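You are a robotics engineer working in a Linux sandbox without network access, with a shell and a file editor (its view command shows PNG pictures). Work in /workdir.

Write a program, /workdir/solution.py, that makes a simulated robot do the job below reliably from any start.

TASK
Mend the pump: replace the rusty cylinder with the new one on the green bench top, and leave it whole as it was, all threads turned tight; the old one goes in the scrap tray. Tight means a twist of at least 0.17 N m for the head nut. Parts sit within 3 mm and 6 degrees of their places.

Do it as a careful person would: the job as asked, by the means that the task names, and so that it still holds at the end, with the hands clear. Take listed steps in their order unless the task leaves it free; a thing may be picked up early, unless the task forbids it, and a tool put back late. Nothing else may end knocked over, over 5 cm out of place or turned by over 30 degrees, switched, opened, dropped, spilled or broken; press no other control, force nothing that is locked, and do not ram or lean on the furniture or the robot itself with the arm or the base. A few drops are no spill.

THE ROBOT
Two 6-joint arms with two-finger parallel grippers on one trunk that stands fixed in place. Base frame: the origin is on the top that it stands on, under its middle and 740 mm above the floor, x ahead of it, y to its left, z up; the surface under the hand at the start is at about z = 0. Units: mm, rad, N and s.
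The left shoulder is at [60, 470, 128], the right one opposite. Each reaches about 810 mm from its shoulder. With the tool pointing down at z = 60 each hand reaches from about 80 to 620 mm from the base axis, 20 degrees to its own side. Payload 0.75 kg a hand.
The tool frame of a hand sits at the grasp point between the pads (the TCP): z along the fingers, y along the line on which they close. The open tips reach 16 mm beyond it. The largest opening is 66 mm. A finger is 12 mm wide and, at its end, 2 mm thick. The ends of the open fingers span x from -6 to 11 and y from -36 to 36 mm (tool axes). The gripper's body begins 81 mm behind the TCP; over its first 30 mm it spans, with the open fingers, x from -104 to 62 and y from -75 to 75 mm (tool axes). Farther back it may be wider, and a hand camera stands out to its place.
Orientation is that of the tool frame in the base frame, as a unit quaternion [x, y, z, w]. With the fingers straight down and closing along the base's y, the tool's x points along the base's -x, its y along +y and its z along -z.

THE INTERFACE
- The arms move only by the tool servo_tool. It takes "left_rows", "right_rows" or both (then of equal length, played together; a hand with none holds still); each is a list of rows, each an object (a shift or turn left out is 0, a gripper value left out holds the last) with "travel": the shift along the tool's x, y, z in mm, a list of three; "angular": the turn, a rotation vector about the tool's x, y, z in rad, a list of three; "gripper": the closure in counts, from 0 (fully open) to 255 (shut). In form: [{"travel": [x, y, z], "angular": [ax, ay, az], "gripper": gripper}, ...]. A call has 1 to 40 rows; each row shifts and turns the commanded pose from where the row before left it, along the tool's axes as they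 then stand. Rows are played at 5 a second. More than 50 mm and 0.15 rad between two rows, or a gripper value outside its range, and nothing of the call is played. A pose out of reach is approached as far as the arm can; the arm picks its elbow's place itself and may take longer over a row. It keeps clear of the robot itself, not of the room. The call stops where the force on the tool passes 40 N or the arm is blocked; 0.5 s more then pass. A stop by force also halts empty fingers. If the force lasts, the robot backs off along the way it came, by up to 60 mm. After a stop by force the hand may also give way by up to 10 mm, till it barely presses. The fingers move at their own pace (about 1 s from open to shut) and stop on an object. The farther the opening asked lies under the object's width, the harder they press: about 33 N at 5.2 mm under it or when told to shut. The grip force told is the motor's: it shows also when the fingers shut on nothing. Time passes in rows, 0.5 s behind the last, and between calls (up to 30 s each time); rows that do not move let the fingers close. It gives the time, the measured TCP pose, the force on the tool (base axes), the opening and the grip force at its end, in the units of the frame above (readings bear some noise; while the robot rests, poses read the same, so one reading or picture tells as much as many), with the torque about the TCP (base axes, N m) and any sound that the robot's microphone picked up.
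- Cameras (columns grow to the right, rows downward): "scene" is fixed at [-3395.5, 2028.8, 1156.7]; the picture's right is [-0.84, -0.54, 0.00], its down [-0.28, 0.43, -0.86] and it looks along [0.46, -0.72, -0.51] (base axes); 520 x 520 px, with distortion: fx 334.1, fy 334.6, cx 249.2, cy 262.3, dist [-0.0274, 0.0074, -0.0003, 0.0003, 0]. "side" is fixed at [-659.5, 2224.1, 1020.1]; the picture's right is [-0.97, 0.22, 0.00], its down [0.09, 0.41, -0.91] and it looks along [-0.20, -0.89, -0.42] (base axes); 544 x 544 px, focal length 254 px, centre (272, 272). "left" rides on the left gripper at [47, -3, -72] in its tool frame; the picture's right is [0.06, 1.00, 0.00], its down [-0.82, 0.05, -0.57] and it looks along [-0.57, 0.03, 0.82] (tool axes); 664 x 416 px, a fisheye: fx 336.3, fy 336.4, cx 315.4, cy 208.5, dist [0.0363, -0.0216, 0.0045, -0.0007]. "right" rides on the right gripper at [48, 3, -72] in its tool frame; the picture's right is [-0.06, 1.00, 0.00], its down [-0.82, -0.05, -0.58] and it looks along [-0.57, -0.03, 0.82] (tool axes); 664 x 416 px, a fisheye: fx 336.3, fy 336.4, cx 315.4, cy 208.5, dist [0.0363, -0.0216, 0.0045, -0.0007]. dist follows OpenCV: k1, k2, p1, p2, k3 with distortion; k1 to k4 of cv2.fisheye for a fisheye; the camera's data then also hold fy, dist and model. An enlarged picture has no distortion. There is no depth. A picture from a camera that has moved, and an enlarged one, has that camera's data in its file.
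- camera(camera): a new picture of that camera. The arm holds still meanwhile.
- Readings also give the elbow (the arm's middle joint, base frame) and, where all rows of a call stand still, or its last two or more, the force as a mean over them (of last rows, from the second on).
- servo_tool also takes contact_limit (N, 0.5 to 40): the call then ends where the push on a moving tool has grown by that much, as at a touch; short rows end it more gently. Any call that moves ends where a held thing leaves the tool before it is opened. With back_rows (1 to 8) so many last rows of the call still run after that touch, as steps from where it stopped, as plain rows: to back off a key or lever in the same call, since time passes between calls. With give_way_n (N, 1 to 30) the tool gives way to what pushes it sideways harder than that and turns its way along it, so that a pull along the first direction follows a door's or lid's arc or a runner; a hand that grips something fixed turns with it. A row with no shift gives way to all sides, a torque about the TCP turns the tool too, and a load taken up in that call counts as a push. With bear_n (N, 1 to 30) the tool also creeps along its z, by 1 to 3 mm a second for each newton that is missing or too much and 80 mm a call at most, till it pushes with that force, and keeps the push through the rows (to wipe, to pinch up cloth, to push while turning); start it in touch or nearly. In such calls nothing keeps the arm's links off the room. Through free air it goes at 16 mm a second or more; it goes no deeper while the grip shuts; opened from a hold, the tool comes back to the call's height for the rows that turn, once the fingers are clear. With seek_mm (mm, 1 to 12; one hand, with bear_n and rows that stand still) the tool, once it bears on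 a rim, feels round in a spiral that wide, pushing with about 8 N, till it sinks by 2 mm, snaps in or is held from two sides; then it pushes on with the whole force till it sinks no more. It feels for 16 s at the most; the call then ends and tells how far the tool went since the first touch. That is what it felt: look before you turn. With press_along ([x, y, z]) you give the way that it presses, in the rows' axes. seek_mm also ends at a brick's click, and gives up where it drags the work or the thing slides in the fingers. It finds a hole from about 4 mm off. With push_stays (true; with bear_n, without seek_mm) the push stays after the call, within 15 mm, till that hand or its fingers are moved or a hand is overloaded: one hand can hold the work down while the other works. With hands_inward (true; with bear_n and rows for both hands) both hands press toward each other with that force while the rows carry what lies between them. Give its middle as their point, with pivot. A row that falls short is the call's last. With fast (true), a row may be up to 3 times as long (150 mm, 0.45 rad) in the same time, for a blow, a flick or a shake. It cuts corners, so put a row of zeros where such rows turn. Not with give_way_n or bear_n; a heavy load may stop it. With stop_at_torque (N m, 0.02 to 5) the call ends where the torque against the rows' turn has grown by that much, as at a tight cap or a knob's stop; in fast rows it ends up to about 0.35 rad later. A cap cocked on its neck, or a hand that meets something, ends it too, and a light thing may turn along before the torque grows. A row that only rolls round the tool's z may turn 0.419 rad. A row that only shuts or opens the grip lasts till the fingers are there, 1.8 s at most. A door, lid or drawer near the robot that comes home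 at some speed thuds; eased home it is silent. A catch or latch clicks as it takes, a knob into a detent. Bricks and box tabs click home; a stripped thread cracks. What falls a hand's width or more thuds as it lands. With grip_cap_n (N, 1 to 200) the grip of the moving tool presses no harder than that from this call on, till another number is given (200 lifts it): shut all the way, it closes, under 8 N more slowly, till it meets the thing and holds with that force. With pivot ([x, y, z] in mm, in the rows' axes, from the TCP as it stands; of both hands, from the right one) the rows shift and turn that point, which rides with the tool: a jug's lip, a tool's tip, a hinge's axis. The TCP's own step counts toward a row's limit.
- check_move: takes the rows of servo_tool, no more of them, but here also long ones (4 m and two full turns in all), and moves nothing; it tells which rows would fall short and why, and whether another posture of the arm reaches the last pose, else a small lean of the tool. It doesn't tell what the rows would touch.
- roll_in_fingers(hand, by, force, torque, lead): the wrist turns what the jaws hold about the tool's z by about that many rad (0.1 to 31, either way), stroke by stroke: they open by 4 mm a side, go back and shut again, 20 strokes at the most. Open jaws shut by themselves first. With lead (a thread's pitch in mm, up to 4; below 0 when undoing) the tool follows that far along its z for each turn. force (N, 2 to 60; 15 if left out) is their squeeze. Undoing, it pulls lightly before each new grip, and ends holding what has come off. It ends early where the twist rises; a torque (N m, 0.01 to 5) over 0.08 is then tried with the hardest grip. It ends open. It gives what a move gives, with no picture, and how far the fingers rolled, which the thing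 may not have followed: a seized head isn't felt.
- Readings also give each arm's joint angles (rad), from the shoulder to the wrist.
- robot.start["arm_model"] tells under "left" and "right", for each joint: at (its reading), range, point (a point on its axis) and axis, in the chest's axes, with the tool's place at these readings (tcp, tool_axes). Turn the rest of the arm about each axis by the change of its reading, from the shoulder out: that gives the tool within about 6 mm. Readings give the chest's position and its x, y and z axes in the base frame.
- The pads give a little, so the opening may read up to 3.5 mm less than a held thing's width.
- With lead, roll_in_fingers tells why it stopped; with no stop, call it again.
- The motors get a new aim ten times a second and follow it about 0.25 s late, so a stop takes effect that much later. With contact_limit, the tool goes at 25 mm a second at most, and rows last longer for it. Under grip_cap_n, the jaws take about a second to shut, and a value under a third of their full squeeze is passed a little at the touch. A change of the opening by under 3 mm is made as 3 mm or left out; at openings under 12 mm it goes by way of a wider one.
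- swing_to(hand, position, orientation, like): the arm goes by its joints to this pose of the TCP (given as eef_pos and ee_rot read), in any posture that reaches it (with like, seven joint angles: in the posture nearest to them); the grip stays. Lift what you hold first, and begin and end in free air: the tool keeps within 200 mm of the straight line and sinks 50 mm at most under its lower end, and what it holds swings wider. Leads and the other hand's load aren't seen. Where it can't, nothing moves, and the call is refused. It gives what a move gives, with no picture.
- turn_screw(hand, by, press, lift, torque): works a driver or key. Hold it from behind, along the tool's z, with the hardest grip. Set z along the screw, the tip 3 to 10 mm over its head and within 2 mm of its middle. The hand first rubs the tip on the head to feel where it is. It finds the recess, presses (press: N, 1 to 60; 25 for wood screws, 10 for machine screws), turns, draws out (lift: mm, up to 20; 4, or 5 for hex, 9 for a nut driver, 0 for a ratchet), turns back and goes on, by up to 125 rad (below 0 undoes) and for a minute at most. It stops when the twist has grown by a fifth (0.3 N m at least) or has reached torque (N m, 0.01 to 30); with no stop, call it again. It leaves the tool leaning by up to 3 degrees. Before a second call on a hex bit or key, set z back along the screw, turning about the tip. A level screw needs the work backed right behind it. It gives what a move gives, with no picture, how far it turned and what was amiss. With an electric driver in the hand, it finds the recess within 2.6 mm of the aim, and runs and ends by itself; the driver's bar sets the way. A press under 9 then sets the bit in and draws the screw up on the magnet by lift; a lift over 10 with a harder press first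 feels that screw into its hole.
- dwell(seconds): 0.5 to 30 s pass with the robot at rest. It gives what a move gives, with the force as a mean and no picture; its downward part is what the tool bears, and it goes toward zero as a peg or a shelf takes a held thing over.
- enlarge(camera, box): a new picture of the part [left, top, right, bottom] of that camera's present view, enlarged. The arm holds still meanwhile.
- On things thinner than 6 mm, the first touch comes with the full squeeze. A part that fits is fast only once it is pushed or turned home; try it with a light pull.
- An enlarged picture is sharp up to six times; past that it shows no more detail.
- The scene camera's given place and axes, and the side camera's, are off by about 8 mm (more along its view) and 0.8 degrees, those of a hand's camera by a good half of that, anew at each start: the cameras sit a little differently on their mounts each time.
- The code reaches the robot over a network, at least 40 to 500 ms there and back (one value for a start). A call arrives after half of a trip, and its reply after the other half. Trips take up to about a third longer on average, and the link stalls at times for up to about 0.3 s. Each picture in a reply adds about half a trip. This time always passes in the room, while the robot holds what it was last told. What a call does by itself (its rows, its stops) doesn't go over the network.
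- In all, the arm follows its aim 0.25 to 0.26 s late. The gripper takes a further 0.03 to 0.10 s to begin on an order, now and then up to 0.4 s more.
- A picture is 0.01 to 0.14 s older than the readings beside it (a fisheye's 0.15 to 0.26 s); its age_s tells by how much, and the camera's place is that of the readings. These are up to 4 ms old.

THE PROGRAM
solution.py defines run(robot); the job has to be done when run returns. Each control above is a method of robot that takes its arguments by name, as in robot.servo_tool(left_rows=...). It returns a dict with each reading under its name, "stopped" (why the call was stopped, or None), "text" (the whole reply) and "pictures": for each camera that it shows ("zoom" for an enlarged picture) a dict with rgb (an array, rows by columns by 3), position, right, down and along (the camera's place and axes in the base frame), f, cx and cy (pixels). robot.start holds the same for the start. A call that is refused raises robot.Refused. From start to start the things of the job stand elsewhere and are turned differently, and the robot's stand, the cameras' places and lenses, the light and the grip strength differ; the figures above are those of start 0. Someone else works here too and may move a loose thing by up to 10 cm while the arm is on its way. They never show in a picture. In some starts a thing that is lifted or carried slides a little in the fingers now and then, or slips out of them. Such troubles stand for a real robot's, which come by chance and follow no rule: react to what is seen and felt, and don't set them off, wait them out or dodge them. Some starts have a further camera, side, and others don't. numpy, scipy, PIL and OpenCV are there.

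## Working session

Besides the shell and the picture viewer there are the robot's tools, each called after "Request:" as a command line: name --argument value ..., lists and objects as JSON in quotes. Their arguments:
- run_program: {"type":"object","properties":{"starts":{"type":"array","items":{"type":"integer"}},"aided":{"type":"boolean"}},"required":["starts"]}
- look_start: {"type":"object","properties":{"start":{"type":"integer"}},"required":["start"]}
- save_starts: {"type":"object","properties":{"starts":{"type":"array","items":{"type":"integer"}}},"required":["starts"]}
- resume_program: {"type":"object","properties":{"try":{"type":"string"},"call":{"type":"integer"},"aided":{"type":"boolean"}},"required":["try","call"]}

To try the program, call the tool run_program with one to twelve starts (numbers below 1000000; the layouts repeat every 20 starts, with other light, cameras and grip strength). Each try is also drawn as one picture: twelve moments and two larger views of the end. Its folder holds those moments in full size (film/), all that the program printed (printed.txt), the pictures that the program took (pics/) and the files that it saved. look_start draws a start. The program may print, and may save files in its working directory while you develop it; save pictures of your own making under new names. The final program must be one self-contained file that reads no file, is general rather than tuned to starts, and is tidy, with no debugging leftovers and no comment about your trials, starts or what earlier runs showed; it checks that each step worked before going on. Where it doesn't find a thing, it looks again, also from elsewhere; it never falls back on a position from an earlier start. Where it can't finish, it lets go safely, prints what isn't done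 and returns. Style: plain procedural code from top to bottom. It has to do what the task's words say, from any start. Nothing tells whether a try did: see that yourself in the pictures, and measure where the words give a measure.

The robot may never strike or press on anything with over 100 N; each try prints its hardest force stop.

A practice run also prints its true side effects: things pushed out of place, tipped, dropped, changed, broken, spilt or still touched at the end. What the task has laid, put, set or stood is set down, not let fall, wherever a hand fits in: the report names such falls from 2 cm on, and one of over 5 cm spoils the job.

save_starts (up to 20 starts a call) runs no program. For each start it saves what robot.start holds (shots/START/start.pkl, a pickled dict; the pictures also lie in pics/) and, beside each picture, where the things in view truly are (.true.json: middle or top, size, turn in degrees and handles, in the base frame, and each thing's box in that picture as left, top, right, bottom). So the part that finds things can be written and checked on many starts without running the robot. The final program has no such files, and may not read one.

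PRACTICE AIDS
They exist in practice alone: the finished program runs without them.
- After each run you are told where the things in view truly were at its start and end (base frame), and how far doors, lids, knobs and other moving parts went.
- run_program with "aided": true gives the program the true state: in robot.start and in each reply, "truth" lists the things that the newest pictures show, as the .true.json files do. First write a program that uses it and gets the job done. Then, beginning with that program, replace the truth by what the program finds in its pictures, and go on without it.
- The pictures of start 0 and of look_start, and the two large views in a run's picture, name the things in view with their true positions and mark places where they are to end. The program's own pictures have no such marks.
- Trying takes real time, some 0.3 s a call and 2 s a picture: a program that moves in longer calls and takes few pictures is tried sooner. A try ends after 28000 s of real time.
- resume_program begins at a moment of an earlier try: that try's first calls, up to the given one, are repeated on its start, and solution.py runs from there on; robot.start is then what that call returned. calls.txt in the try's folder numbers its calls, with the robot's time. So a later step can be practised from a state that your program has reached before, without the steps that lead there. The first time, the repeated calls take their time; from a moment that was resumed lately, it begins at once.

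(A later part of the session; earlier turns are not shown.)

```bash
cd /workdir && cat src/e_look.py src/f_survey.py
```

```text
# ---------------------------------------------------------------- looking

HAND_DOUBT = np.array([1.2, 1.2, 1.2, 0.005, 0.005, 0.005])


def snapshot(arm):
    """A new picture, with the camera's pose as the readings give it and with what the hand holds."""
    picture = arm["robot"].camera(camera=arm["name"])["pictures"][arm["name"]]
    picture["open"] = open_pixels(picture, arm["opening"], arm["mount"])
    DEV["arm"] = arm  # DEV
    place_eye(arm, picture)
    return picture


def place_eye(arm, picture):
    tool = tool_pose(arm)
    picture["eye"] = tool @ arm["mount"]
    picture["hand"] = [finger_shape(arm["opening"], tool)]
    if arm["load"]:
        arm["load"]["pose"] = tool @ arm["grip"]
        picture["hand"].append(arm["load"])


def find_mount(arm, picture):
    """Correct the camera's place on the hand by where it sees the open fingers."""
    picture = {**picture, "eye": arm["mount"], "hand": [], "open": np.ones(picture["rgb"].shape[:2])}
    fingers = finger_shape(arm["opening"], np.eye(4))
    steps = grid(span(10, 1), span(10, 1), span(10, 1), 0, 0, 0)
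    found = search([picture], [fingers], [], arm["mount"], [5, 5, 5, 0.008, 0.008, 0.008], steps, blur=2)
    if found["share"] > 0.7:
        arm["mount"] = inv(found["motion"]) @ arm["mount"]
    return found["share"] > 0.7


def landmarks(scene):
    return [shape for shape in scene.values() if shape["state"] == "fixed"]


def look(arm, wide=False):
    """A new picture; where it shows enough of the pump, that tells the hand's true pose."""
    picture = snapshot(arm)
    marks, screens, eye = landmarks(arm["scene"]), present(arm["scene"]), picture["eye"]
    if wide:
        steps = grid(0, 0, 0, span(0.1, 0.007), span(0.1, 0.007), span(0.075, 0.025))
        eye = inv(search([picture], marks, screens, eye, HAND_DOUBT * 10, steps, 5, 2)["motion"]) @ eye
    found = fit([{**picture, "eye": eye}], marks, screens, eye, HAND_DOUBT * (4 if wide else 1))
    if found["share"] < 0.7 and not wide:
        steps = grid(span(6, 2), span(6, 2), 0, span(0.03, 0.006), span(0.03, 0.006), 0)
        other = search([picture], marks, screens, eye, HAND_DOUBT * 2, steps)
        found = other if other["count"] > 1.15 * found["count"] else found
    before = tool_pose(arm)  # DEV
    if found["share"] > 0.6 and found["count"] > 50:
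        calibrate(arm, inv(found["motion"]) @ eye @ inv(arm["mount"]))
        place_eye(arm, picture)
    trace("locate", arm, picture, f"{found['share']:.2f} {found['count']} {mm(gap(before, tool_pose(arm)))}")  # DEV
    return picture


def find_pump(arm, picture):
    """Search the whole picture for the pump and tie the arm's frame to it."""
    marks, above = landmarks(arm["scene"]), np.array([0, 0, 1e4])
    tops = np.vstack([outline(shape, above) for shape in marks])
    tops = tops[(tops[:, 2] > NUT_Z - 1) & ~hidden(tops[:, :3], above, marks)][::3]
    steps = grid(span(140, 4) + 190, span(200, 4), 0, 0, 0, span(0.18, 0.06))
    tilts = grid(0, 0, span(12, 6), span(0.1, 0.02), span(0.1, 0.02), span(0.03, 0.03))
    head, tries = pose_of((0, arm["side"] * HEAD_Y, NUT_Z)), []
    for step in likely_steps(picture, tops, np.eye(4), steps, 6, 2.5):
        eye = inv(nudge(step)) @ picture["eye"]
        view = {**picture, "eye": eye, "hand": [finger_shape(arm["opening"], eye @ inv(arm["mount"]))]}
        view["eye"] = inv(search([view], marks, marks, head, HAND_DOUBT * 10, tilts, 3, 2.5)["motion"]) @ eye
        found = fit([view], marks, marks, head, HAND_DOUBT * 10)
        tries.append({**found, "eye": inv(found["motion"]) @ view["eye"]})
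    best = max(tries, key=lambda found: found["count"])
    trace("find pump", arm, {**picture, "eye": best["eye"]}, f"{best['share']:.2f} {best['count']}")  # DEV
    if best["share"] < 0.6 or best["count"] < 150:
        return False
    calibrate(arm, best["eye"] @ inv(arm["mount"]))
    return True


def agrees(found):
    return found["share"] > 0.55 and found["count"] >= 20


def spot(pictures, scene, shape):
    """Fit a thing that lies near where it is thought to be, and keep its pose if the pictures bear it out."""
    tilt = 0.004 if tilt_of(shape["pose"]) < 0.03 else 0.04
    found = search(pictures, [shape], present(scene), pose_of(shape["pose"][:3, 3]), [3, 3, 1.5, tilt, tilt, 0.03],
                   grid(span(6, 1), span(6, 1), 0, 0, 0, 0))
    before = shape["pose"]  # DEV
    if agrees(found):
        shape["pose"] = found["motion"] @ shape["pose"]
    trace("spot", DEV["arm"], pictures[-1], f"{found['share']:.2f} {found['count']} {shape['kind']} {mm(gap(before, shape['pose']))} at {shape['pose'][:3, 3].round(1)}")  # DEV
    return agrees(found)


def confirm(arm, shape):
    """Look whether a thing is where it is thought to be, and a plate still has its valve."""
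    pictures = [look(arm)]
    there = spot(pictures, arm["scene"], shape)
    if there and shape["kind"] == "plate" and "bare" in shape:
        there = spot(pictures, arm["scene"], {**shape["rider"], "pose": shape["pose"], "tumbled": True})
    if not there:
        lose(shape)
        raise Setback(f"the {shape['kind']} is not where it was")


def check_grip(arm, pictures=None):
    """Fit the held part in pictures of either hand, and note how it lies in the fingers."""
    pictures = pictures or [look(arm)]
    load, tool = arm["load"], tool_pose(arm)
    load["pose"] = tool @ arm["grip"]
    tips = tool @ pose_of((0, 0, TIP))
    doubt = [2, 0.7, 1.5, 0.06 if load["kind"] == "pipe" else 0.01, 0.015 if load["kind"] == "nut" else 0.04, 0.01]
    doubt = np.multiply(doubt, len(pictures))
    screens = [*present(arm["scene"]), finger_shape(arm["opening"], tool)]
    found = fit(pictures, [load], screens, tips, doubt)
    if found["share"] < 0.8:
        steps = grid(span(14, 1), 0, span(15, 1) + 5, 0, span(0.35, 0.05), 0)
        other = search(pictures, [load], screens, tips, doubt, steps, 5)
        found = other if other["count"] > 1.15 * found["count"] else found
    before = arm["grip"]  # DEV
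    if agrees(found):
        load["pose"] = found["motion"] @ load["pose"]
        arm["grip"] = inv(tool) @ load["pose"]
    trace("grip", DEV["arm"], pictures[-1], f"{found['share']:.2f} {found['count']} {load['kind']} {mm(gap(before, arm['grip']))} at {load['pose'][:3, 3].round(1)} {np.degrees(tilt_of(load['pose'])):.1f}", [load])  # DEV
    truth(pictures[-1], load)  # DEV


# ---------------------------------------------------------------- the bench

CELL = 5
CELLS = np.stack(np.meshgrid(span(380, CELL) + 60, span(680, CELL), 0, indexing="ij"), -1)[:, :, 0]
HAND_BODY = np.array([(0, -45, -100, 36), (0, 45, -100, 36), (45, 0, -82, 20), (-78, 0, -110, 32), (-40, 0, -125, 32),
                      (0, 0, -150, 42), (0, 0, -205, 45)])


def colours(picture, points):
    """The colours at which points show; black where they do not."""
    pixels = project(picture, carry(inv(picture["eye"]), points))
    seen = in_view(picture, pixels)
    column, row = np.moveaxis(np.rint(pixels * seen[..., None]).astype(int), -1, 0)
    seen = seen & (picture["open"][row, column] > 0)
    return cv2.medianBlur(picture["rgb"], 5)[row, column] * seen[..., None].astype(float)


def greenness(picture):
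    """How much greener than red each cell of the bench shows."""
    red, green, blue = np.moveaxis(colours(picture, CELLS), -1, 0)
    return green / (red + 1) * (green > 1.03 * blue) * (green > 30)


def map_bench(arm, pictures, things=()):
    """Note the cells that show bare or lie under things, and for each cell the distance to whatever else there is."""
    bench, greens = arm["bench"], np.array([greenness(picture) for picture in pictures])
    if "green" not in arm:
        arm["green"] = np.percentile(greens[greens > 0], 85)
    bench["bare"] |= (greens > 0.88 * arm["green"]).any(0)
    for shape in things:
        bench["bare"] |= gap_to(shape, CELLS + (0, 0, 2)) < 22
    whole = cv2.morphologyEx(bench["bare"].astype(np.uint8), cv2.MORPH_CLOSE, np.ones((7, 7)))
    rear, front = np.flatnonzero(whole.sum(1) * CELL > 250)[[0, -1]]
    whole[front - 2:] = False
    whole[:rear + 2] = np.abs(CELLS[0, :, 1] - from_base(arm, np.eye(4))[1, 3]) > 90
    bench["free"] = cv2.distanceTransform(np.pad(whole, 1), cv2.DIST_L2, 5)[1:-1, 1:-1] * CELL
    bench["places"] = CELLS[rear + 10::3, ::3].reshape(-1, 3)
    bench["edge"], bench["wall"] = CELLS[[rear, front], 0, 0]


def free_at(arm, points):
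    """How far points are from what is unknown, which counts as tall."""
    free = arm["bench"]["free"]
    cells = np.rint((points[..., :2] - CELLS[0, 0, :2]) / CELL).astype(int).clip(0, np.subtract(free.shape, 1))
    return free[cells[..., 0], cells[..., 1]]


def room_at(arm, points, *but):
    """How far points are from all things; each collision makes an arm keep farther from what is unknown."""
    gaps = [gap_to(shape, points) for shape in present(arm["scene"], *but)]
    return np.min([free_at(arm, points) - 8 * arm["stops"], *gaps], 0)


def hand_balls(opening):
    """The hand as balls in the tool's axes: middles and radii."""
    tip = np.array([(x, y, TIP, 0) for x in (-1.2, 3.7, 8.7) for y in (0, 2.5)])
    root = np.array([(x, y, -45, 0) for x in (-24, 0, 22) for y in (6, 30)])
    finger = np.vstack([*np.linspace(tip, root, 7), (0, 24, -62, 26)]) + (0, opening / 2, 0, 0)
    return np.vstack([finger, finger * (1, -1, 1, 1), HAND_BODY])


def headroom(balls, poses):
    """How far above the bench balls that ride with the tool are at each of its poses."""
    return (carry(poses, balls[:, :3])[..., 2] - 1.15 * balls[:, 3]).min(-1)


def room_for(arm, balls, poses, *but):
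    """How much room balls that ride with the tool have at each of its poses."""
    return (room_at(arm, carry(np.array(poses), balls[:, :3]), *but) - balls[:, 3]).min(1)


def rustiness(scene, pictures, side):
    """How much redder than green the wall of a head's cylinder shows."""
    wall = post(0, side * HEAD_Y, 27.8, range(CYLINDER_Z + 6, PLATE_Z - 8, 4))
    seen = np.vstack([colours(picture, wall[~hidden(wall, picture["eye"][:3, 3], present(scene))])
                      for picture in pictures])
    seen = seen[seen.any(1)]
    return np.median((seen[:, 0] - seen[:, 1]) / seen.sum(1))


# ---------------------------------------------------------------- getting about

def from_base(arm, pose):
    return nudge(arm["calibration"][:6]) @ pose


def outwards(arm, places):
    """The level way from the shoulder to places."""
    return (places - carry(from_base(arm, np.eye(4)), arm["points"][0])) * (1, 1, 0)


def from_shoulder(arm, places):
    return norm(outwards(arm, places), axis=-1)


def heading(arm, pose):
    """The yaw of a pose, counted without a jump through all that the wrist can turn to."""
    return (yaw_of(pose) + arm["side"] + np.pi) % (2 * np.pi) - np.pi - arm["side"]


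def between(arm, start, end):
    """Evenly spaced poses from one pose to another, turning the way that the wrist can."""
    yaws = heading(arm, start), heading(arm, end)
    first, last = (stepped(pose, np.eye(6)[5] * -yaw) for pose, yaw in zip((start, end), yaws))
    step = gap(first, last)
    count = int(max(norm(step[:3]) / 30, norm(step[3:]) / 0.12, abs(yaws[1] - yaws[0]) / 0.12)) + 1
    return [stepped(stepped(first, step * share), np.eye(6)[5] * np.interp(share, (0, 1), yaws))
            for share in np.linspace(0, 1, count + 1)]


def balls_with(shape, grip, opening):
    """The hand with a part in it."""
    return np.vstack([hand_balls(opening), np.pad(carry(grip, shape["corners"]), ((0, 0), (0, 1)))])


def balls_of(arm):
    return balls_with(arm["load"], arm["grip"], arm["opening"]) if arm["load"] else hand_balls(66)


def raised(arm, pose, height):
    """A pose lifted to a height; far out the tool gets so high only if it leans."""
    if height <= pose[2, 3]:
        return pose
    pose = shifted(pose, z=height - pose[2, 3])
    axis = np.cross(outwards(arm, pose[:3, 3]), (0, 0, 1))
    for lean in (0, 0.15, 0.3, 0.45):
        leaned = stepped(pose, np.r_[0, 0, 0, lean * axis / norm(axis)])
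        if joints_for(arm, shifted(leaned, z=15), arm["zero"]) is not None:
            return leaned
    return pose


def route(arm, start, end, balls, *but):
    """Poses that lead up, across and down again, clear of the wall and no higher than things are in the way."""
    if norm(end[:2, 3] - start[:2, 3]) < 20 and norm(gap(start, end)[3:]) < 0.2:
        return [end]
    for height in range(110, 300, 15):
        across = np.array(between(arm, raised(arm, start, height), raised(arm, end, height)))
        front = (carry(across, balls[:, :3])[..., 0] + balls[:, 3]).max(1)
        across[:, 0, 3] -= (front + 18 - arm["bench"]["wall"]).clip(0)
        if room_for(arm, balls, across, *but).min() > 17:
            break
    return [*across, end]


def reachable(arm, poses):
    """Whether the hand gets through the poses, with its forearm off the things and clear of the robot itself."""
    path = joint_path(arm, poses, 45)
    if path is None:
        return False
    elbow, _, wrist = carry(from_base(arm, np.eye(4)), chain(arm, path[-1])[2][2:5])
    if min(gap_to(shape, np.linspace(elbow, wrist, 8)).min() for shape in present(arm["scene"])) < 45:
        return False
    rows = rows_through(arm, path[::-(len(path) // 12 + 1)][::-1], most=(1e3, 9))
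    return "fall short" not in arm["robot"].check_move(**{arm["name"] + "_rows": rows})["text"]


def travel(arm, pose, pace=35, opening=None):
    move(arm, *route(arm, tool_pose(arm), pose, balls_of(arm)), pace=pace, opening=opening)


def stand_by(arm):
    """Take the hand up and out to its own side; where no straight way leads there, go by the joints."""
    pose = from_base(arm, hand_at((230, arm["side"] * 340, 320), -arm["side"] * 0.6))
    if norm(gap(tool_pose(arm), pose)[:3]) > 25:
        way = route(arm, tool_pose(arm), pose, balls_of(arm))
        path = joint_path(arm, way, 45)
        if path is None:
            path = joint_path(arm, way[:1], 30) or [arm["joints"]]
            path += list(np.linspace(path[-1], joints_for(arm, pose, arm["zero"]), 30))
        follow(arm, path)


def survey(arm):
    """Learn where the camera sits on the hand and the hand against the pump, and picture this side of the bench."""
    side = arm["side"]
    mounted = find_mount(arm, arm["robot"].start["pictures"][arm["name"]])
    for x, y, yaw in ((150, 190, 1.57), (170, 130, 1.2), (220, 200, 1.57), (130, 90, 0)):
        move(arm, hand_at((x, side * y, 325), -side * yaw), pace=45)
        picture = snapshot(arm)
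        mounted = mounted or find_mount(arm, picture)
        place_eye(arm, picture)
        if mounted and find_pump(arm, picture):
            break
    else:
        raise Trouble(f"the {arm['name']} hand does not find the pump")
    pictures = []
    for x, y, z, yaw in ((0, 170, 290, 1.57), (-10, 130, 290, 0.8), (-25, 110, 300, 0)):
        move(arm, hand_at((x, side * y, z), -side * yaw), pace=45)
        pictures.append(look(arm, wide=True))
    for x, y, yaw in ((60, 250, 0), (220, 200, 0), (230, 340, 0.6)):
        move(arm, from_base(arm, hand_at((x, side * y, 320), -side * yaw)), pace=45)
        pictures.append(look(arm))
    return pictures


def look_around(arms, point, distances, count):
    """Pictures of a point from sides that lie as far apart as the hands' reach allows."""
    pictures = []
    for arm in sorted(arms, key=lambda arm: from_shoulder(arm, point)):
        poses = np.vstack([pose_of(point) @ ROUND[::2] @ hand_at((0, 0, 0), 0, lean)
                           @ pose_of(-carry(arm["mount"], np.array([0, -0.22, 1]) * distance))
                           for distance in distances for lean in (-0.15, 0.1, 0.4, 0.7)])
        eyes = (poses @ arm["mount"])[:, :3, 3]
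        blind = room_at(arm, np.linspace(point, eyes, 24)[2:]).min(0) <= 0
        worth = (room_for(arm, balls_of(arm), poses) > 20) * (1 - 0.7 * blind) * np.repeat([1, 0.7], len(poses) // 2)
        worth *= DICE.uniform(0.8, 1, len(poses))
        apart = 400 - 0.1 * norm(poses[:, :3, 3] - tool_pose(arm)[:3, 3], axis=1)
        while len(pictures) < count and (apart * worth > 20).any():
            index = (apart * worth).argmax()
            worth[index] = 0
            if joints_for(arm, poses[index], arm["zero"]) is not None:
                stand_by(arm["other"])
                if reachable(arm, route(arm, tool_pose(arm), poses[index], balls_of(arm))):
                    travel(arm, poses[index], 45, None if arm["load"] else 66)
                    pictures.append(look(arm))
                    map_bench(arm, pictures[-1:])
                    apart = np.minimum(apart, norm(eyes - eyes[index], axis=1))
    return pictures
```

```bash
cd /workdir && cat src/f_tfind.py; cat src/y_dev.py; cat dev/full.py dev/stress.py
```

```text
# ---------------------------------------------------------------- finding things

DIRECTIONS = Rotation.create_group("I").apply([[0.3, 0.1, 0.95]] * 60)


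def outline_table(shape):
    """Points on a thing's outline as it shows from each direction, in an order that spreads the first few as well."""
    shape, table = {**shape, "pose": pose_of((0, 0, -shape["middle"])), "tumbled": True}, []
    for eye in 300 * DIRECTIONS:
        edges = outline(shape, eye)
        edges = edges[~hidden(edges[:, :3], eye, [shape])]
        table.append(edges[(np.arange(60) * 0.618 % 1 * len(edges)).astype(int)])
    return np.array(table, np.float32)


def edge_maps(picture, reach, warm):
    """For each of eight directions, how clearly such an edge lies within reach of a pixel, over what is usual there."""
    if ("maps", reach, warm) not in picture:
        doubled, maps = edge_directions(picture, 0.3), []
        red, green, blue = np.moveaxis(cv2.blur(picture["rgb"], (3, 3)).astype(float), -1, 0)
        if warm:
            doubled = doubled * cv2.dilate(1.0 * (blue < 0.5 * red - 8) * (red > 0.9 * green), np.ones((7, 7)))[..., None]
        clear = norm(doubled, axis=2) + 1e-6
        for angle in np.arange(8) * np.pi / 4:
            match = clear * ((doubled @ (np.cos(angle), np.sin(angle))) / clear).clip(0) ** 3
            match = cv2.GaussianBlur(cv2.dilate(match, np.ones((reach, reach))), (0, 0), 0.4 * reach)
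            maps.append((match - cv2.blur(match, (31, 31))) * picture["open"])
        picture["maps", reach, warm] = np.array(maps, np.float32)
    return picture["maps", reach, warm]


def evidence(pictures, shape, poses, count, reach):
    """How well the pictures bear out each of many poses of a thing's middle."""
    total = []
    for part in np.array_split(poses, 1 + len(poses) * count // 100000):
        total.append(np.zeros(len(part)))
        for picture in pictures:
            view = (inv(picture["eye"]) @ part).astype(np.float32)
            towards = np.einsum("nji,nj->ni", view[:, :3, :3], -view[:, :3, 3])
            edges = shape["table"][(towards @ DIRECTIONS.T).argmax(1), :count]
            pixels, along = edge_pixels(picture, carry(view, edges[..., :3]), edges[..., 3:] @ view[:, :3, :3].mT)
            seen = in_view(picture, pixels)
            column, row = np.moveaxis(np.rint(pixels * seen[..., None]).astype(int), -1, 0)
            direction = np.rint(np.arctan2(along[..., 1], along[..., 0]) * 8 / np.pi).astype(int) % 8
            total[-1] += (edge_maps(picture, reach, "warm" in shape)[direction, row, column] * seen).mean(1)
    return np.concatenate(total)


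def jolted(poses, shift, turn):
    """Poses moved at random, each about its own origin."""
    new = poses.copy()
    new[:, :3, :3] = Rotation.from_rotvec(DICE.normal(0, 1, (len(poses), 3)) * turn).as_matrix() @ poses[:, :3, :3]
    new[:, :3, 3] += DICE.normal(0, 1, (len(poses), 3)) * shift
    return new


def ledges(shape):
    """Points on the upper sides of a thing."""
    corners = carry(shape["pose"], shape["corners"])
    points = grid(*map(np.arange, corners.min(0), corners.max(0) + 1, (CELL, CELL, 3)), 0, 0, 0)[:, :3]
    return points[(gap_to(shape, points) < 1) & (gap_to(shape, points + (0, 0, 3)) >= 1)]


def resting_poses(scene, shape, point, spread):
    """Random poses of a thing's middle in which it lies near a point, on the bench or on the known things."""
    count = int(20000 + 1200 * spread)
    feet = np.vstack([CELLS.reshape(-1, 3), *map(ledges, present(scene, shape))])
    odds = (1 + (norm((feet - point)[:, :2], axis=1) / spread) ** 2) ** -3
    feet = DICE.choice(feet, count, p=odds / odds.sum())
    poses = np.array([pose_of(turn=(roll, 0, 0)) for roll in (0, 0, np.pi / 2, np.pi)])[DICE.integers(4, size=count)]
    poses = jolted(jolted(poses, 0, DICE.choice([0, 0.25], (count, 1))), (2, 2, 0), (0, 0, 9))
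    corners = shape["corners"][ConvexHull(shape["corners"]).vertices] - (0, 0, shape["middle"])
    depth = -(poses[:, 2, :3] @ corners.T).min(1) * np.where(feet[:, 2] > 30, DICE.uniform(0.1, 1.2, count), 1)
    poses[:, :3, 3] += feet + np.outer(depth, (0, 0, 1))
    return poses


def poses_about(shape, pose, shift, turn, count=2000):
    """Random poses of a thing's middle round a pose of the thing."""
    return jolted(np.tile(pose @ pose_of((0, 0, shape["middle"])), (count, 1, 1)), shift, turn)


def vacant(scene, shape, poses):
    """Whether a thing's middle can have these poses, for all that is known of the other things."""
    cores, taken = carry(poses, shape["core"][None] - (0, 0, shape["middle"]))[:, 0], []
    for other in present(scene, shape):
        taken.append(gap_to(other, cores) < -1.5)
        if other["kind"] == shape["kind"]:
            taken.append(norm(poses[:, :3, 3] - middle_of(other), axis=1) < 15)
    return ~np.any(taken, 0)


def distinct(poses, merits, count, apart):
    """The best poses, no two of them alike."""
    marks = np.c_[poses[:, :3, 3], apart * 1.5 * poses[:, :3, 2]]
    merits, chosen = merits.copy(), []
    while len(chosen) < count and merits.max() > -np.inf:
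        chosen.append(merits.argmax())
        merits[norm(marks - marks[chosen[-1]], axis=1) < apart] = -np.inf
    return poses[chosen]


def pick_out(pictures, scene, shape, poses):
    """Refine the likeliest of many poses of a lost thing's middle; gives the fits, the best first."""
    size = np.ptp(shape["corners"], axis=0).max()
    poses = poses[vacant(scene, shape, poses) & ((poses[:, 2, 2] > 0.98) | (shape["kind"] != "tray"))]
    shape = {**shape, "table": outline_table(shape), "tumbled": True}
    poses = poses[np.argsort(-evidence(pictures, shape, poses, 12, 7))[:len(poses) // 15]]
    poses = distinct(poses, evidence(pictures, shape, poses, 40, 7), 150, 6 + size / 12)
    for reach, keep in ((5, 40), (3, 8)):
        for shift in np.array([0.7, 0.5, 0.5, 0.3, 0.3, 0.2]) * reach:
            tries = np.vstack([poses, jolted(np.tile(poses, (30, 1, 1)), shift, 2.5 * shift / size)])
            merits = evidence(pictures, shape, tries, 60, reach).reshape(-1, len(poses))
            poses = tries[merits.argmax(0) * len(poses) + np.arange(len(poses))]
        poses = distinct(poses, merits.max(0), keep, 6 + size / 8)
    fits = []
    for pose in poses:
        shape["pose"] = pose @ pose_of((0, 0, -shape["middle"]))
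        found = fit(pictures, [shape], present(scene), pose, [3, 3, 3, *[8 / size] * 3])
        found.update(pose=found["motion"] @ shape["pose"], merit=found["count"] * (found["share"] - 0.4))
        found["part"] = found["count"] / len(outline(shape, pictures[0]["eye"][:3, 3])) / len(pictures)
        if vacant(scene, shape, (found["motion"] @ pose)[None]) and lowest(shape, found["pose"]) > -9:
            fits.append(found)
    return sorted(fits, key=lambda found: -found["merit"])


def look_closely(arms, shape, pose, pictures):
    """Check from near by whether a lost thing lies about at a pose, and note how it lies."""
    scene, middle = arms[0]["scene"], middle_of(shape, pose)
    near = look_around(arms, middle, (230, 300), 3)
    poses = np.vstack([resting_poses(scene, shape, middle, 8), poses_about(shape, pose, 3, 0.08)])
    for found in pick_out(near if len(near) > 1 else near + pictures, scene, shape, poses)[:1]:
        say("closely", shape["kind"], len(near), f"{found['share']:.2f} {found['part']:.2f}", middle_of(shape, found["pose"]).round(), round(np.degrees(tilt_of(found["pose"]))))  # DEV
        truth(LAST[0], shape)  # DEV
        likely = len(near) > 1 and free_at(arms[0], middle_of(shape, found["pose"])) > 0
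        if found["share"] > (0.55 if likely else 0.7) and found["part"] > 0.22:
            shape.update(pose=found["pose"], state="loose")
            come_to_rest(shape, 0.11)
            trace("found", DEV["arm"], (near or pictures)[-1], "", [shape])  # DEV
    return shape["state"] == "loose"


def hunt(arms, shape, point):
    """Search the bench and the pump round a point for a lost thing; gives whether it is found."""
    scene, tried = arms[0]["scene"], []
    pictures = look_around(arms, point * (1, 1, 0.3), (400, 320), 4)
    perched = np.vstack([poses_about(shape, shape["seat"], (3, 3, 20), 0.1),
                         poses_about(shape, shape["seat"], (30, 25, 15), 0.4, 100000),
                         poses_about(shape, shifted(shape["pose"], z=-30), (15, 15, 30), 0.2, 10000)])
    guesses = [guess for poses in (resting_poses(scene, shape, point, 220), perched) if pictures
               for guess in pick_out(pictures, scene, shape, poses)]
    for guess in sorted(guesses, key=lambda guess: -guess["merit"]):
        middle = middle_of(shape, guess["pose"])
        say("  guess", shape["kind"], len(pictures), f"{guess['share']:.2f} {guess['part']:.2f}", middle.round(), round(np.degrees(tilt_of(guess["pose"]))))  # DEV
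        if len(tried) < 3 and guess["share"] > 0.5 and all(norm(middle - other) > 25 for other in tried):
            tried.append(middle)
            if look_closely(arms, shape, guess["pose"], pictures):
                return True
    return False


def hunt_everywhere(arms, shape):
    """Search all parts of the bench for a lost thing, the nearest first."""
    points = carry(from_base(arms[0], np.eye(4)), block((0, 290), (-270, 0, 270), [0]))
    for point in sorted(points, key=lambda point: norm(point - middle_of(shape))):
        if hunt(arms, shape, point):
            return
    raise Trouble(f"the {shape['kind']} is not found")


def see_standing(scene, pictures, shape):
    """Search pictures of the whole bench for a thing that stands upright on it; gives whether it is found."""
    places = np.repeat(CELLS[np.abs(CELLS[..., 1]) < 520], 8 if len(shape["twins"]) < len(ROUND) else 1, 0)
    poses = np.tile(pose_of((0, 0, shape["middle"])), (len(places), 1, 1))
    poses[:, :3, 3] += places
    for found in pick_out(pictures, scene, shape, jolted(poses, 0, (0, 0, 9))):
        say("  standing", shape["kind"], f"{found['share']:.2f} {found['count']}", middle_of(shape, found["pose"]).round(), round(np.degrees(tilt_of(found["pose"]))))  # DEV
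        shape["pose"] = found["pose"]
        come_to_rest(shape, 0.2)
        if agrees(found) and not shape["tumbled"] and abs(lowest(shape)) < 15:
            shape.update(state="loose", pose=shifted(shape["pose"], z=-lowest(shape)))
            return True
    return False


# ---------------------------------------------------------------- dev harness
import pickle, time, copy, traceback
np.set_printoptions(suppress=True, precision=2, linewidth=200)
LOG = []
LAST = [None]
DEV = {"calls": 0, "pics": 0, "clock": 0, "fuse": None, "out": []}


def mm(step):
    return f"{np.round(step[:3], 1)} {np.degrees(step[3:]).round(1)}"


def say(*a):
    DEV["out"].append(f"[{DEV['calls']} p{DEV['pics']}] " + " ".join(str(x) for x in a))


def light(v):
    return {k: x for k, x in v.items() if k not in ("rider", "bare")}


def trace(kind, arm, picture, text, extra=()):
    if kind != "locate" or float(text.split()[0]) < 0.7 or DEV.get("loud"):
        say("  ", kind, arm["name"], text)
    LOG.append({"kind": kind, "hand": arm["name"], "pic": picture.get("id"), "call": DEV["calls"], "text": text,
                "eye": picture["eye"].copy(), "mount": arm["mount"], "opening": arm["opening"], "joints": arm["joints"],
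                "cam": {k: v for k, v in picture.items() if k in ("f", "fy", "cx", "cy", "dist", "model")},
                "scene": {k: light(v) for k, v in arm["scene"].items() if v["state"] in ("fixed", "loose")},
                "held": [light(v) for v in picture["hand"]],
                "extra": [light(v) for v in extra], "truth": picture.get("truth")})


class Spy:
    def __init__(self, robot):
        self.robot, self.start, self.Refused = robot, robot.start, robot.Refused

    def __getattr__(self, name):
        def call(**k):
            dropped = None
            for arm in DEV.get("arms", []):
                key = arm["name"] + "_rows"
                if name == "servo_tool" and key in k and arm["load"] and DEV["fuse"] is not None:
                    for i, row in enumerate(k[key]):
                        DEV["fuse"] -= norm(row.get("travel", [0, 0, 0]))
                        if DEV["fuse"] < 0:
                            k[key] = k[key][:i] + [{**row, "gripper": counts(arm["opening"] + 12)}] + k[key][i + 1:i + 3]
                            DEV["fuse"], dropped = None, key
                            break
            r = getattr(self.robot, name)(**k)
            DEV["calls"] += 1
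            if dropped:
                r["stopped"] = "DEV DROP: the held thing left the tool"
            for c in r["pictures"].values():
                DEV["pics"] += 1
                c["id"] = DEV["pics"]
                c["truth"] = r.get("truth")
                LAST[0] = c
            DEV["clock"] = r.get("clock", DEV["clock"])
            odd = [l for l in r["text"].split("\n") if not l.startswith(("clock", "left_", "right_", "chest", "stops so far", "left joints", "right joints", "truth", "every row", "head pan"))]
            if name not in ("camera", "enlarge") and (odd or r["stopped"]):
                say("  !", name, r["stopped"] or "", [o for o in odd if o != r["stopped"]])
            LOG.append({"kind": "call", "name": name, "call": DEV["calls"], "args": k,
                        "reply": {a: b for a, b in r.items() if a not in ("pictures", "text", "truth")}})
            return r
        return call


def dump(path, state):
    with open(path, "wb") as f:
        p = pickle.Pickler(f)
        p.persistent_id = lambda o: "ROBOT" if isinstance(o, Spy) else None
        p.dump((state, DEV.get("origin")))


def checkpoint(name, state):
    dump(f"ck_{name}.pkl", state)
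    say("CHECKPOINT", name)


def restore(path, robot):
    with open(path, "rb") as f:
        p = pickle.Unpickler(f)
        p.persistent_load = lambda i: robot
        state, DEV["origin"] = p.load()
        for arm in state:
            arm.setdefault("stops", 0)
            arm.setdefault("bench", {}).setdefault("wall", 315)
            arm["bench"].setdefault("edge", -215)
            for v in arm.get("scene", {}).values():
                for k, x in (pump_body() if v["kind"] == "body" else globals()[v["kind"] + "_shape"](np.eye(4))).items():
                    v.setdefault(k, x)
        return state


ALIAS = {"nut": ["head nut"], "gasket": ["head gasket", "head cover"], "cover": ["head cover"], "plate": ["valve plate", "outlet valve"],
         "valve": ["outlet valve"], "pipe": ["copper pipe"], "cylinder": ["cylinder", "rusty cylinder"], "tray": ["scrap tray"]}


def set_origin(arm):
    o = -arm["calibration"][:2]
    DEV["origin"] = np.array([round((o[0] - 25) / 50) * 50 + 25, round((o[1] - 30) / 50) * 50 + 30, 0])
    say("origin", DEV["origin"], o)


def true_things(picture, kind):
    t = picture.get("truth") or []
    if isinstance(t, dict):
        t = t.get("things", [])
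    o = DEV.get("origin", np.zeros(3))
    t = [{**x, "centre": np.subtract(x["centre"], o)} for x in t if x["name"] in ALIAS[kind]]
    return [x for x in t if abs(x["centre"][1] + 95) > 2 or kind == "pipe" or x["centre"][2] < 120 or x["tilt"] > 3]


def truth(picture, shape):
    t = true_things(picture, shape["kind"])
    if t:
        say("   truth", "; ".join(f"{x['name']} {x['centre'].astype(int)} {x['yaw']:.0f}/{x['tilt']}" for x in t))


def slack(arm):
    return f"F {arm['reply'][arm['name'] + '_ft_force']} slack {((arm['aim'] - arm['joints']) * 1000).round().astype(int)} open {arm['opening']}"


def run(robot):
    try:
        main(Spy(robot))
    except BaseException as e:
        say(traceback.format_exc())
        print("EXC", repr(e)[:100])
    LOG.append({"kind": "end", "pics": DEV["pics"]})
    pickle.dump(LOG, open("log.pkl", "wb"))
    open("dev.txt", "w").write("\n".join(DEV["out"]) + "\n")
def main(robot):
    arms = new_arms(robot)
    take_stock(arms)
    checkpoint("survey", arms)
    for step in STEPS:
        persist(step, arms)
        checkpoint(step.__name__, arms)
    for arm in arms:
        stand_by(arm)
    print("done")
RATE = 0.35
def arm_stress(robot, arms):
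    global lift_off
    rng = np.random.default_rng(int(abs(robot.start["left_eef_pos"][0]) * 10 + abs(robot.start["right_eef_pos"][1]) * 1000))
    plain, seen = lift_off, set()
    def lift_off(arm):
        key = (DEV["step"], id(arm["load"]))
        DEV["fuse"] = None
        if key not in seen and arm["load"]["kind"] not in ("valve", "cover") and rng.random() < RATE:
            DEV["fuse"] = rng.uniform(45, 220)
        seen.add(key)
        plain(arm)


def main(robot):
    arms = new_arms(robot)
    take_stock(arms)
    checkpoint("survey", arms)
    arm_stress(robot, arms)
    for step in STEPS:
        DEV["step"] = step.__name__
        persist(step, arms)
        checkpoint(step.__name__, arms)
    for arm in arms:
        stand_by(arm)
    print("done")
```

```bash
cd /workdir && cat src/g_handle.py
```

```text
# ---------------------------------------------------------------- handling parts

PAD_X = 3.5


def pinch(shape, lean=0):
    """The tool's usual pose on a part, in the part's axes; a nut lies on the axis of the wrist."""
    return hand_at((0, 0, shape["pinch"]), 0, lean) @ pose_of((0 if shape["kind"] == "nut" else -PAD_X, 0, -TIP))


def ajar(width):
    return min(width + 14, 66)


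def backed(tool, distance):
    return tool @ pose_of((0, 0, -distance))


def with_load(arm, pose):
    return pose @ inv(arm["grip"])


def unsettle(arm):
    arm["aim doubt"] = np.maximum(arm["aim doubt"], 0.008)


def approach(arm, shape, hold):
    """The way from where the hand is to a hold on a part."""
    tool = shape["pose"] @ hold
    return [*route(arm, tool_pose(arm), backed(tool, 80), hand_balls(66)), tool]


def close_in(arm, shape, hold, width):
    """Bring the open fingers round a part, looking on the way whether it is still there."""
    stand_by(arm["other"])
    for distance, pace in ((80, 35), (28, 14)):
        travel(arm, backed(shape["pose"] @ hold, distance), pace, ajar(width))
        look(arm) if shape["state"] == "fixed" else confirm(arm, shape)
    target = shape["pose"] @ hold
    move(arm, backed(target, 24), backed(target, 4), pace=8)
    settle(arm, backed(target, 4))
    move(arm, target, pace=3, free=target[2, 3] > 50)
    say("close in", shape["kind"], mm(gap(target, tool_pose(arm))))  # DEV


def grab(arm, shape, hold, width):
    """Shut the fingers on a part, and see that they stop at its width."""
    set_fingers(arm, 0)
    say("grab", shape["kind"], arm["opening"])  # DEV
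    if abs(arm["opening"] - width) > (1.3 if shape["kind"] == "gasket" else 2.8):
        set_fingers(arm, ajar(width))
        lose(shape)
        raise Setback(f"the {shape['kind']} is not gripped")
    grip = inv(tool_pose(arm)) @ shape["pose"]
    grip[1, 3] -= (grip @ hold @ (PAD_X, 0, TIP, 1))[1]
    arm["load"], arm["grip"], arm["held at"], shape["state"] = shape, grip, arm["opening"], "held"
    unsettle(arm)


def lift_off(arm):
    """Raise the held part straight up until it is clear of the studs or the bench."""
    tool, bottom = tool_pose(arm), lowest(arm["load"], tool_pose(arm) @ arm["grip"])
    move(arm, shifted(tool, z=6), pace=2.5)
    if bottom > CYLINDER_Z - 10:
        move(arm, shifted(tool, z=max(STUD_TOP + 12 - bottom, 12)), pace=6)
    else:
        move(arm, backed(shifted(tool, z=6), 24 + 100 * (1 + tool[2, 2])), pace=6)
    check_grip(arm)


def pick_up(arm, shape, hold, width=None):
    close_in(arm, shape, hold, width or shape["width"])
    grab(arm, shape, hold, width or shape["width"])
    lift_off(arm)


def press_to(arm, pose, beyond, pace=2.5):
    """Lower the load to a pose and aim a little beyond; gives by how much it stays short."""
    target = with_load(arm, pose)
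    move(arm, shifted(target, z=-beyond), pace=pace, free=False)
    say("   press", mm(gap(target, tool_pose(arm))), slack(arm))  # DEV
    return (tool_pose(arm) @ arm["grip"])[2, 3] - pose[2, 3]


def let_go(arm):
    """Stop pressing and open the fingers."""
    move(arm, tool_pose(arm), free=False)
    load, arm["load"] = arm["load"], None
    load["pose"], load["state"] = tool_pose(arm) @ arm["grip"], "loose"
    set_fingers(arm, arm["opening"] + 16)
    unsettle(arm)


def draw_back(arm, distance=70):
    move(arm, backed(tool_pose(arm), 30), backed(tool_pose(arm), distance), pace=12)


def free_places(arm, shape, hold, lying=np.eye(4), user=None):
    """Poses on the bench for a part that is to lie so, the best first: near, with room, and in the user's reach."""
    lying = shifted(lying, *-middle_of(shape, lying)[:2], -lowest(shape, lying))
    radius = norm(carry(lying, shape["corners"])[:, :2], axis=1).max()
    places = arm["bench"]["places"]
    places = places[np.abs(from_shoulder(user or arm, places) - 390) < 170]
    room = room_at(arm, places + (0, 0, 5)) - radius
    places, room = places[room > 6], room[room > 6]
    start = shape["pose"] @ hold
    below = np.min([gap_to(other, np.linspace(start[:3, 3] * (1, 1, 0), places, 6) + (0, 0, 3)).min(0)
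                    for other in present(arm["scene"], shape, arm["scene"]["body"])], 0)
    costs = norm((places - start[:3, 3])[:, :2], axis=1) + 0.7 * (radius + 15 - below).clip(0)
    costs += (arm["bench"]["edge"] + 170 - places[:, 0]).clip(0)
    options = []
    for turn in ROUND[::2]:
        poses = np.tile(turn @ lying, (len(places), 1, 1))
        poses[:, :3, 3] += places
        spare = spare_reach(arm, shifted(poses @ hold, z=50))
        least = np.min([room, spare, room_for(arm, hand_balls(66), poses @ hold, shape)], 0)
        swing = abs(heading(arm, poses[0] @ hold) - heading(arm, start)) if len(poses) else 0
        options += zip((costs + 0.4 * (35 - least).clip(0) ** 2 + 15 * swing)[least > 6], poses[least > 6])
    return [pose for _, pose in sorted(options, key=lambda option: option[0])]


def deliverable(arm, shape, hold, pose):
    """Whether the hand can carry a part from where it is to a pose."""
    start, end = backed(shape["pose"] @ hold, 30), pose @ hold
    if joints_for(arm, end, arm["zero"]) is None:
        return False
    way = route(arm, start, shifted(end, z=35), balls_with(shape, inv(hold), 66), shape)
    return reachable(arm, [*route(arm, tool_pose(arm), start, hand_balls(66)), *way, end, backed(end, 70), end])


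def first_deliverable(arm, shape, hold, poses):
    return next((pose for pose in poses[:100] + poses[100::15] if deliverable(arm, shape, hold, pose)), None)


def set_down(arm, pose):
    """Lower the held part from above a pose until it rests there, and leave it."""
    load = arm["load"]
    check_grip(arm)
    move(arm, with_load(arm, shifted(pose, z=7)), pace=6)
    for depth in (2, 5, 8, 12):
        if press_to(arm, pose, depth) + depth > 1.5:
            break
    let_go(arm)
    draw_back(arm)
    if load["tumbled"]:
        come_to_rest(load, np.pi if load["kind"] == "pipe" and lowest(load) > CYLINDER_Z else 0.3)
    confirm(arm, load)


def bring_over(arm, pose, height=35):
    travel(arm, with_load(arm, shifted(pose, z=height)), pace=25)


def put_on(arm, seat, entry, beyond=3, watch=None):
    """Lower the held part onto its seat; its origin is at the height entry when it meets what guides it."""
    load, above = arm["load"], shifted(seat, z=entry - seat[2, 3])
    for _ in range(4):
        for height in (20, 5):
            move(arm, with_load(arm, shifted(above, z=height)), pace=6)
            check_grip(arm, watch and watch())
        settle(arm, with_load(arm, shifted(above, z=4)), 0.4)
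        say("  above", mm(gap(with_load(arm, shifted(above, z=4)), tool_pose(arm))))  # DEV
        press_to(arm, shifted(above, z=-4), 1, pace=1.5)
        check_grip(arm, watch and watch())
        if load["pose"][2, 3] < entry - 1.5 and tilt_of(load["pose"]) < 0.04:
            for push in (beyond, beyond + 5):
                if press_to(arm, seat, push, pace=3) < 2.5:
                    return
        move(arm, shifted(tool_pose(arm), z=max(entry + 8 - (tool_pose(arm) @ arm["grip"])[2, 3], 5)), pace=5)
    raise Setback(f"the {load['kind']} does not go on")


def leave_seated(arm):
    """Let go of a part on its seat, and look that it stays there."""
    load = arm["load"]
    let_go(arm)
    draw_back(arm)
    load["pose"] = upright(load["seat"][:3, 3], yaw_of(load["pose"]))
    confirm(arm, load)
    truth(LAST[0], load)  # DEV
    if not seated(load):
        raise Setback(f"the {load['kind']} does not sit right")


def face(arm, shape, lean=0):
    """Of an upright part's like poses take one in which the hand gets at it; gives whether there is one."""
    poses, hold, balls = shape["pose"] @ shape["twins"], pinch(shape, lean), hand_balls(ajar(shape["width"]))
    rooms = np.min([room_for(arm, balls, backed(poses @ hold, distance), shape) for distance in (0, 25, 50)], 0)
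    for index in np.argsort(-shape["twins"][:, 0, 0] - rooms.clip(max=12)):
        if not shape["tumbled"] and rooms[index] > 2:
            if reachable(arm, approach(arm, {**shape, "pose": poses[index]}, hold)):
                shape["pose"] = poses[index]
                return True
    return False


# ---------------------------------------------------------------- parts that lie badly

LEANS = span(np.pi, np.pi / 24)[1:]


def holds_on(arm, shape):
    """The holds on a part that leave the hand room, in its axes: tool poses, widths, and what speaks against each."""
    spins = shape["twins"]
    if shape["kind"] == "pipe":
        spins = np.array([pose_of(turn=(spin, 0, 0)) @ turn for spin in LEANS[::2] for turn in TWOFOLD])
    lines = [(spin, shape["width"], 0) for spin in spins]
    if "thickness" in shape:
        lines += [(pose_of(turn=(side * np.pi / 2, 0, 0)), shape["thickness"], 10) for side in (-1, 1)]
    if "ends" in shape:
        at, width = shape["ends"]
        lines += [(turn @ upright((at, 0, 0), side * np.pi / 2), width, 8) for turn in TWOFOLD for side in (-1, 1)]
    steps = grid(span(shape["corners"][:, 0].max() // 40 * 30, 30), 0, (-1, 2, 5, 8, 12), 0, LEANS, 0)
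    ways = np.array([hand_at((x, 0, 0), 0, lean) @ pose_of((-PAD_X, 0, depth - TIP)) for x, _, depth, _, lean, _ in steps])
    alone, found = {**shape, "pose": np.eye(4)}, []
    for turn, width, dislike in lines:
        holds, balls = shifted(turn @ ways, z=shape["middle"]), hand_balls(ajar(width))
        tools = shape["pose"] @ holds
        good = (tools[:, 2, 2] < -0.45) & (np.abs(tools[:, 2, 1]) < 0.72) & (headroom(balls, tools) > -1)
        good[good] = gap_to(alone, carry(holds[good], hand_balls(width + 5)[:, :3])).min(1, initial=9) > 0
        if good.any():
            tools = tools[good]
            room = np.min([room_for(arm, balls, backed(tools, distance), shape) for distance in (0, 25, 50)], 0)
            costs = dislike + 0.2 * np.abs(steps[good, 0]) - 0.8 * steps[good, 2] - room.clip(max=12)
            costs += 15 * np.abs(tools[:, 2, 1]) + 20 * (1 + tools[:, 2, 2])
            found += [(hold, width, cost) for hold, cost in zip(holds[good][room > 1], costs[room > 1])]
    return found


def set_right(arms, shape, up, places):
    """Take a part however it lies and set it down, with its axis up as near to plumb as a hand can turn it.

    The function places gives the poses to choose from for an arm, a hold and a way to lie. Gives whether it was done.
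    """
    found = holds_on(arms[0], shape)
    if not found:
        return False
    for arm in arms:
        stand_by(arm)
    holds, widths, costs = map(np.array, zip(*found))
    tools = np.array([pose_of(turn=(roll, 0, 0)) @ hand_at((0, 0, 0), 0, lean)
                      for roll in (0, -0.75, 0.75) for lean in LEANS[(LEANS > -0.8) & (LEANS < 1.6)]])
    lying = tools @ inv(holds)[:, None]
    plumb = lying[..., 2, :3] @ up
    either = "reversible" in shape or not up[2]
    room = np.array([headroom(hand_balls(ajar(width)), tools) for width in widths]) - np.array([lowest(shape, row) for row in lying])
    costs = costs[:, None] + 70 * np.arccos((np.abs(plumb) if either else plumb).clip(-1, 1))
    costs += 40 * np.abs(tools[:, 2, 1]) + 20 * (1 + tools[:, 2, 2]) - room.clip(max=4) + DICE.uniform(0, 3, room.shape)
    gets_at, failed = {}, np.zeros((2, len(tools)))
    for hold, tool in zip(*np.unravel_index(np.argsort(np.where(room > -0.5, costs, np.inf), None), room.shape)):
        for index, arm in enumerate(arms):
            if room[hold, tool] <= -0.5 or failed[index, tool] >= 2 or failed.sum() > 30 or arm["load"]:
                continue
            if (index, hold) not in gets_at:
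                gets_at[index, hold] = (joints_for(arm, shape["pose"] @ holds[hold], arm["zero"]) is not None
                                        and reachable(arm, approach(arm, shape, holds[hold])))
            if gets_at[index, hold]:
                place = first_deliverable(arm, shape, holds[hold], places(arm, holds[hold], lying[hold, tool]))
                failed[index, tool] += 1
                if place is not None:
                    say("set right", shape["kind"], arm["name"], "width", widths[hold], "pick", np.degrees(tilt_of(shape["pose"] @ holds[hold])).round() - 180, "set", np.degrees(tilt_of(tools[tool])).round() - 180, "tilt", np.degrees(tilt_of(shape["pose"])).round(), "to", np.degrees(tilt_of(place)).round(), place[:3, 3].round(), "fails", failed.sum() - 1)  # DEV
                    pick_up(arm, shape, holds[hold], widths[hold])
                    if shape["tumbled"] and place[2, 3] < CYLINDER_Z:
                        place = place @ holds[hold] @ arm["grip"]
                        place = shifted(place, z=-lowest(shape, place))
                    bring_over(arm, place)
                    set_down(arm, place)
                    stand_by(arm)
                    return True
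    return False


def rearrange(user, shape):
    """Let either hand bring a part to a free place on the bench, and as near to upright as it can, for the user."""
    up = np.eye(3)[1 if shape["kind"] == "pipe" else 2]
    for next_user in (user, None) if shape["tumbled"] else (user,):
        if set_right((user, user["other"]), shape, up,
                     lambda arm, hold, lying: free_places(arm, shape, hold, lying, next_user)):
            return
    raise Trouble(f"the {shape['kind']} lies where no hand gets at it")


def uncover(arm, shape):
    """Put aside what has fallen on a part."""
    for other in present(arm["scene"], shape):
        points = outline({**other, "tumbled": True}, np.array([0, 0, 1e4]))[:, :3]
        under = min(gap_to(shape, points - (0, 0, depth)).min() for depth in (0, 2, 4)) < -1
        if under and "width" in other and other["state"] == "loose" and middle_of(other)[2] > middle_of(shape)[2] + 2:
            rearrange(arm, other)


def make_ready(arm, shape, lean=0):
    """See that a hand can take a part by its usual hold."""
    for _ in range(4):
        if shape["state"] == "fixed" or shape.get("screwed"):
            return
        uncover(arm, shape)
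        if face(arm, shape, lean):
            return
        rearrange(arm, shape)
    raise Setback(f"the {shape['kind']} does not come to lie right")
```

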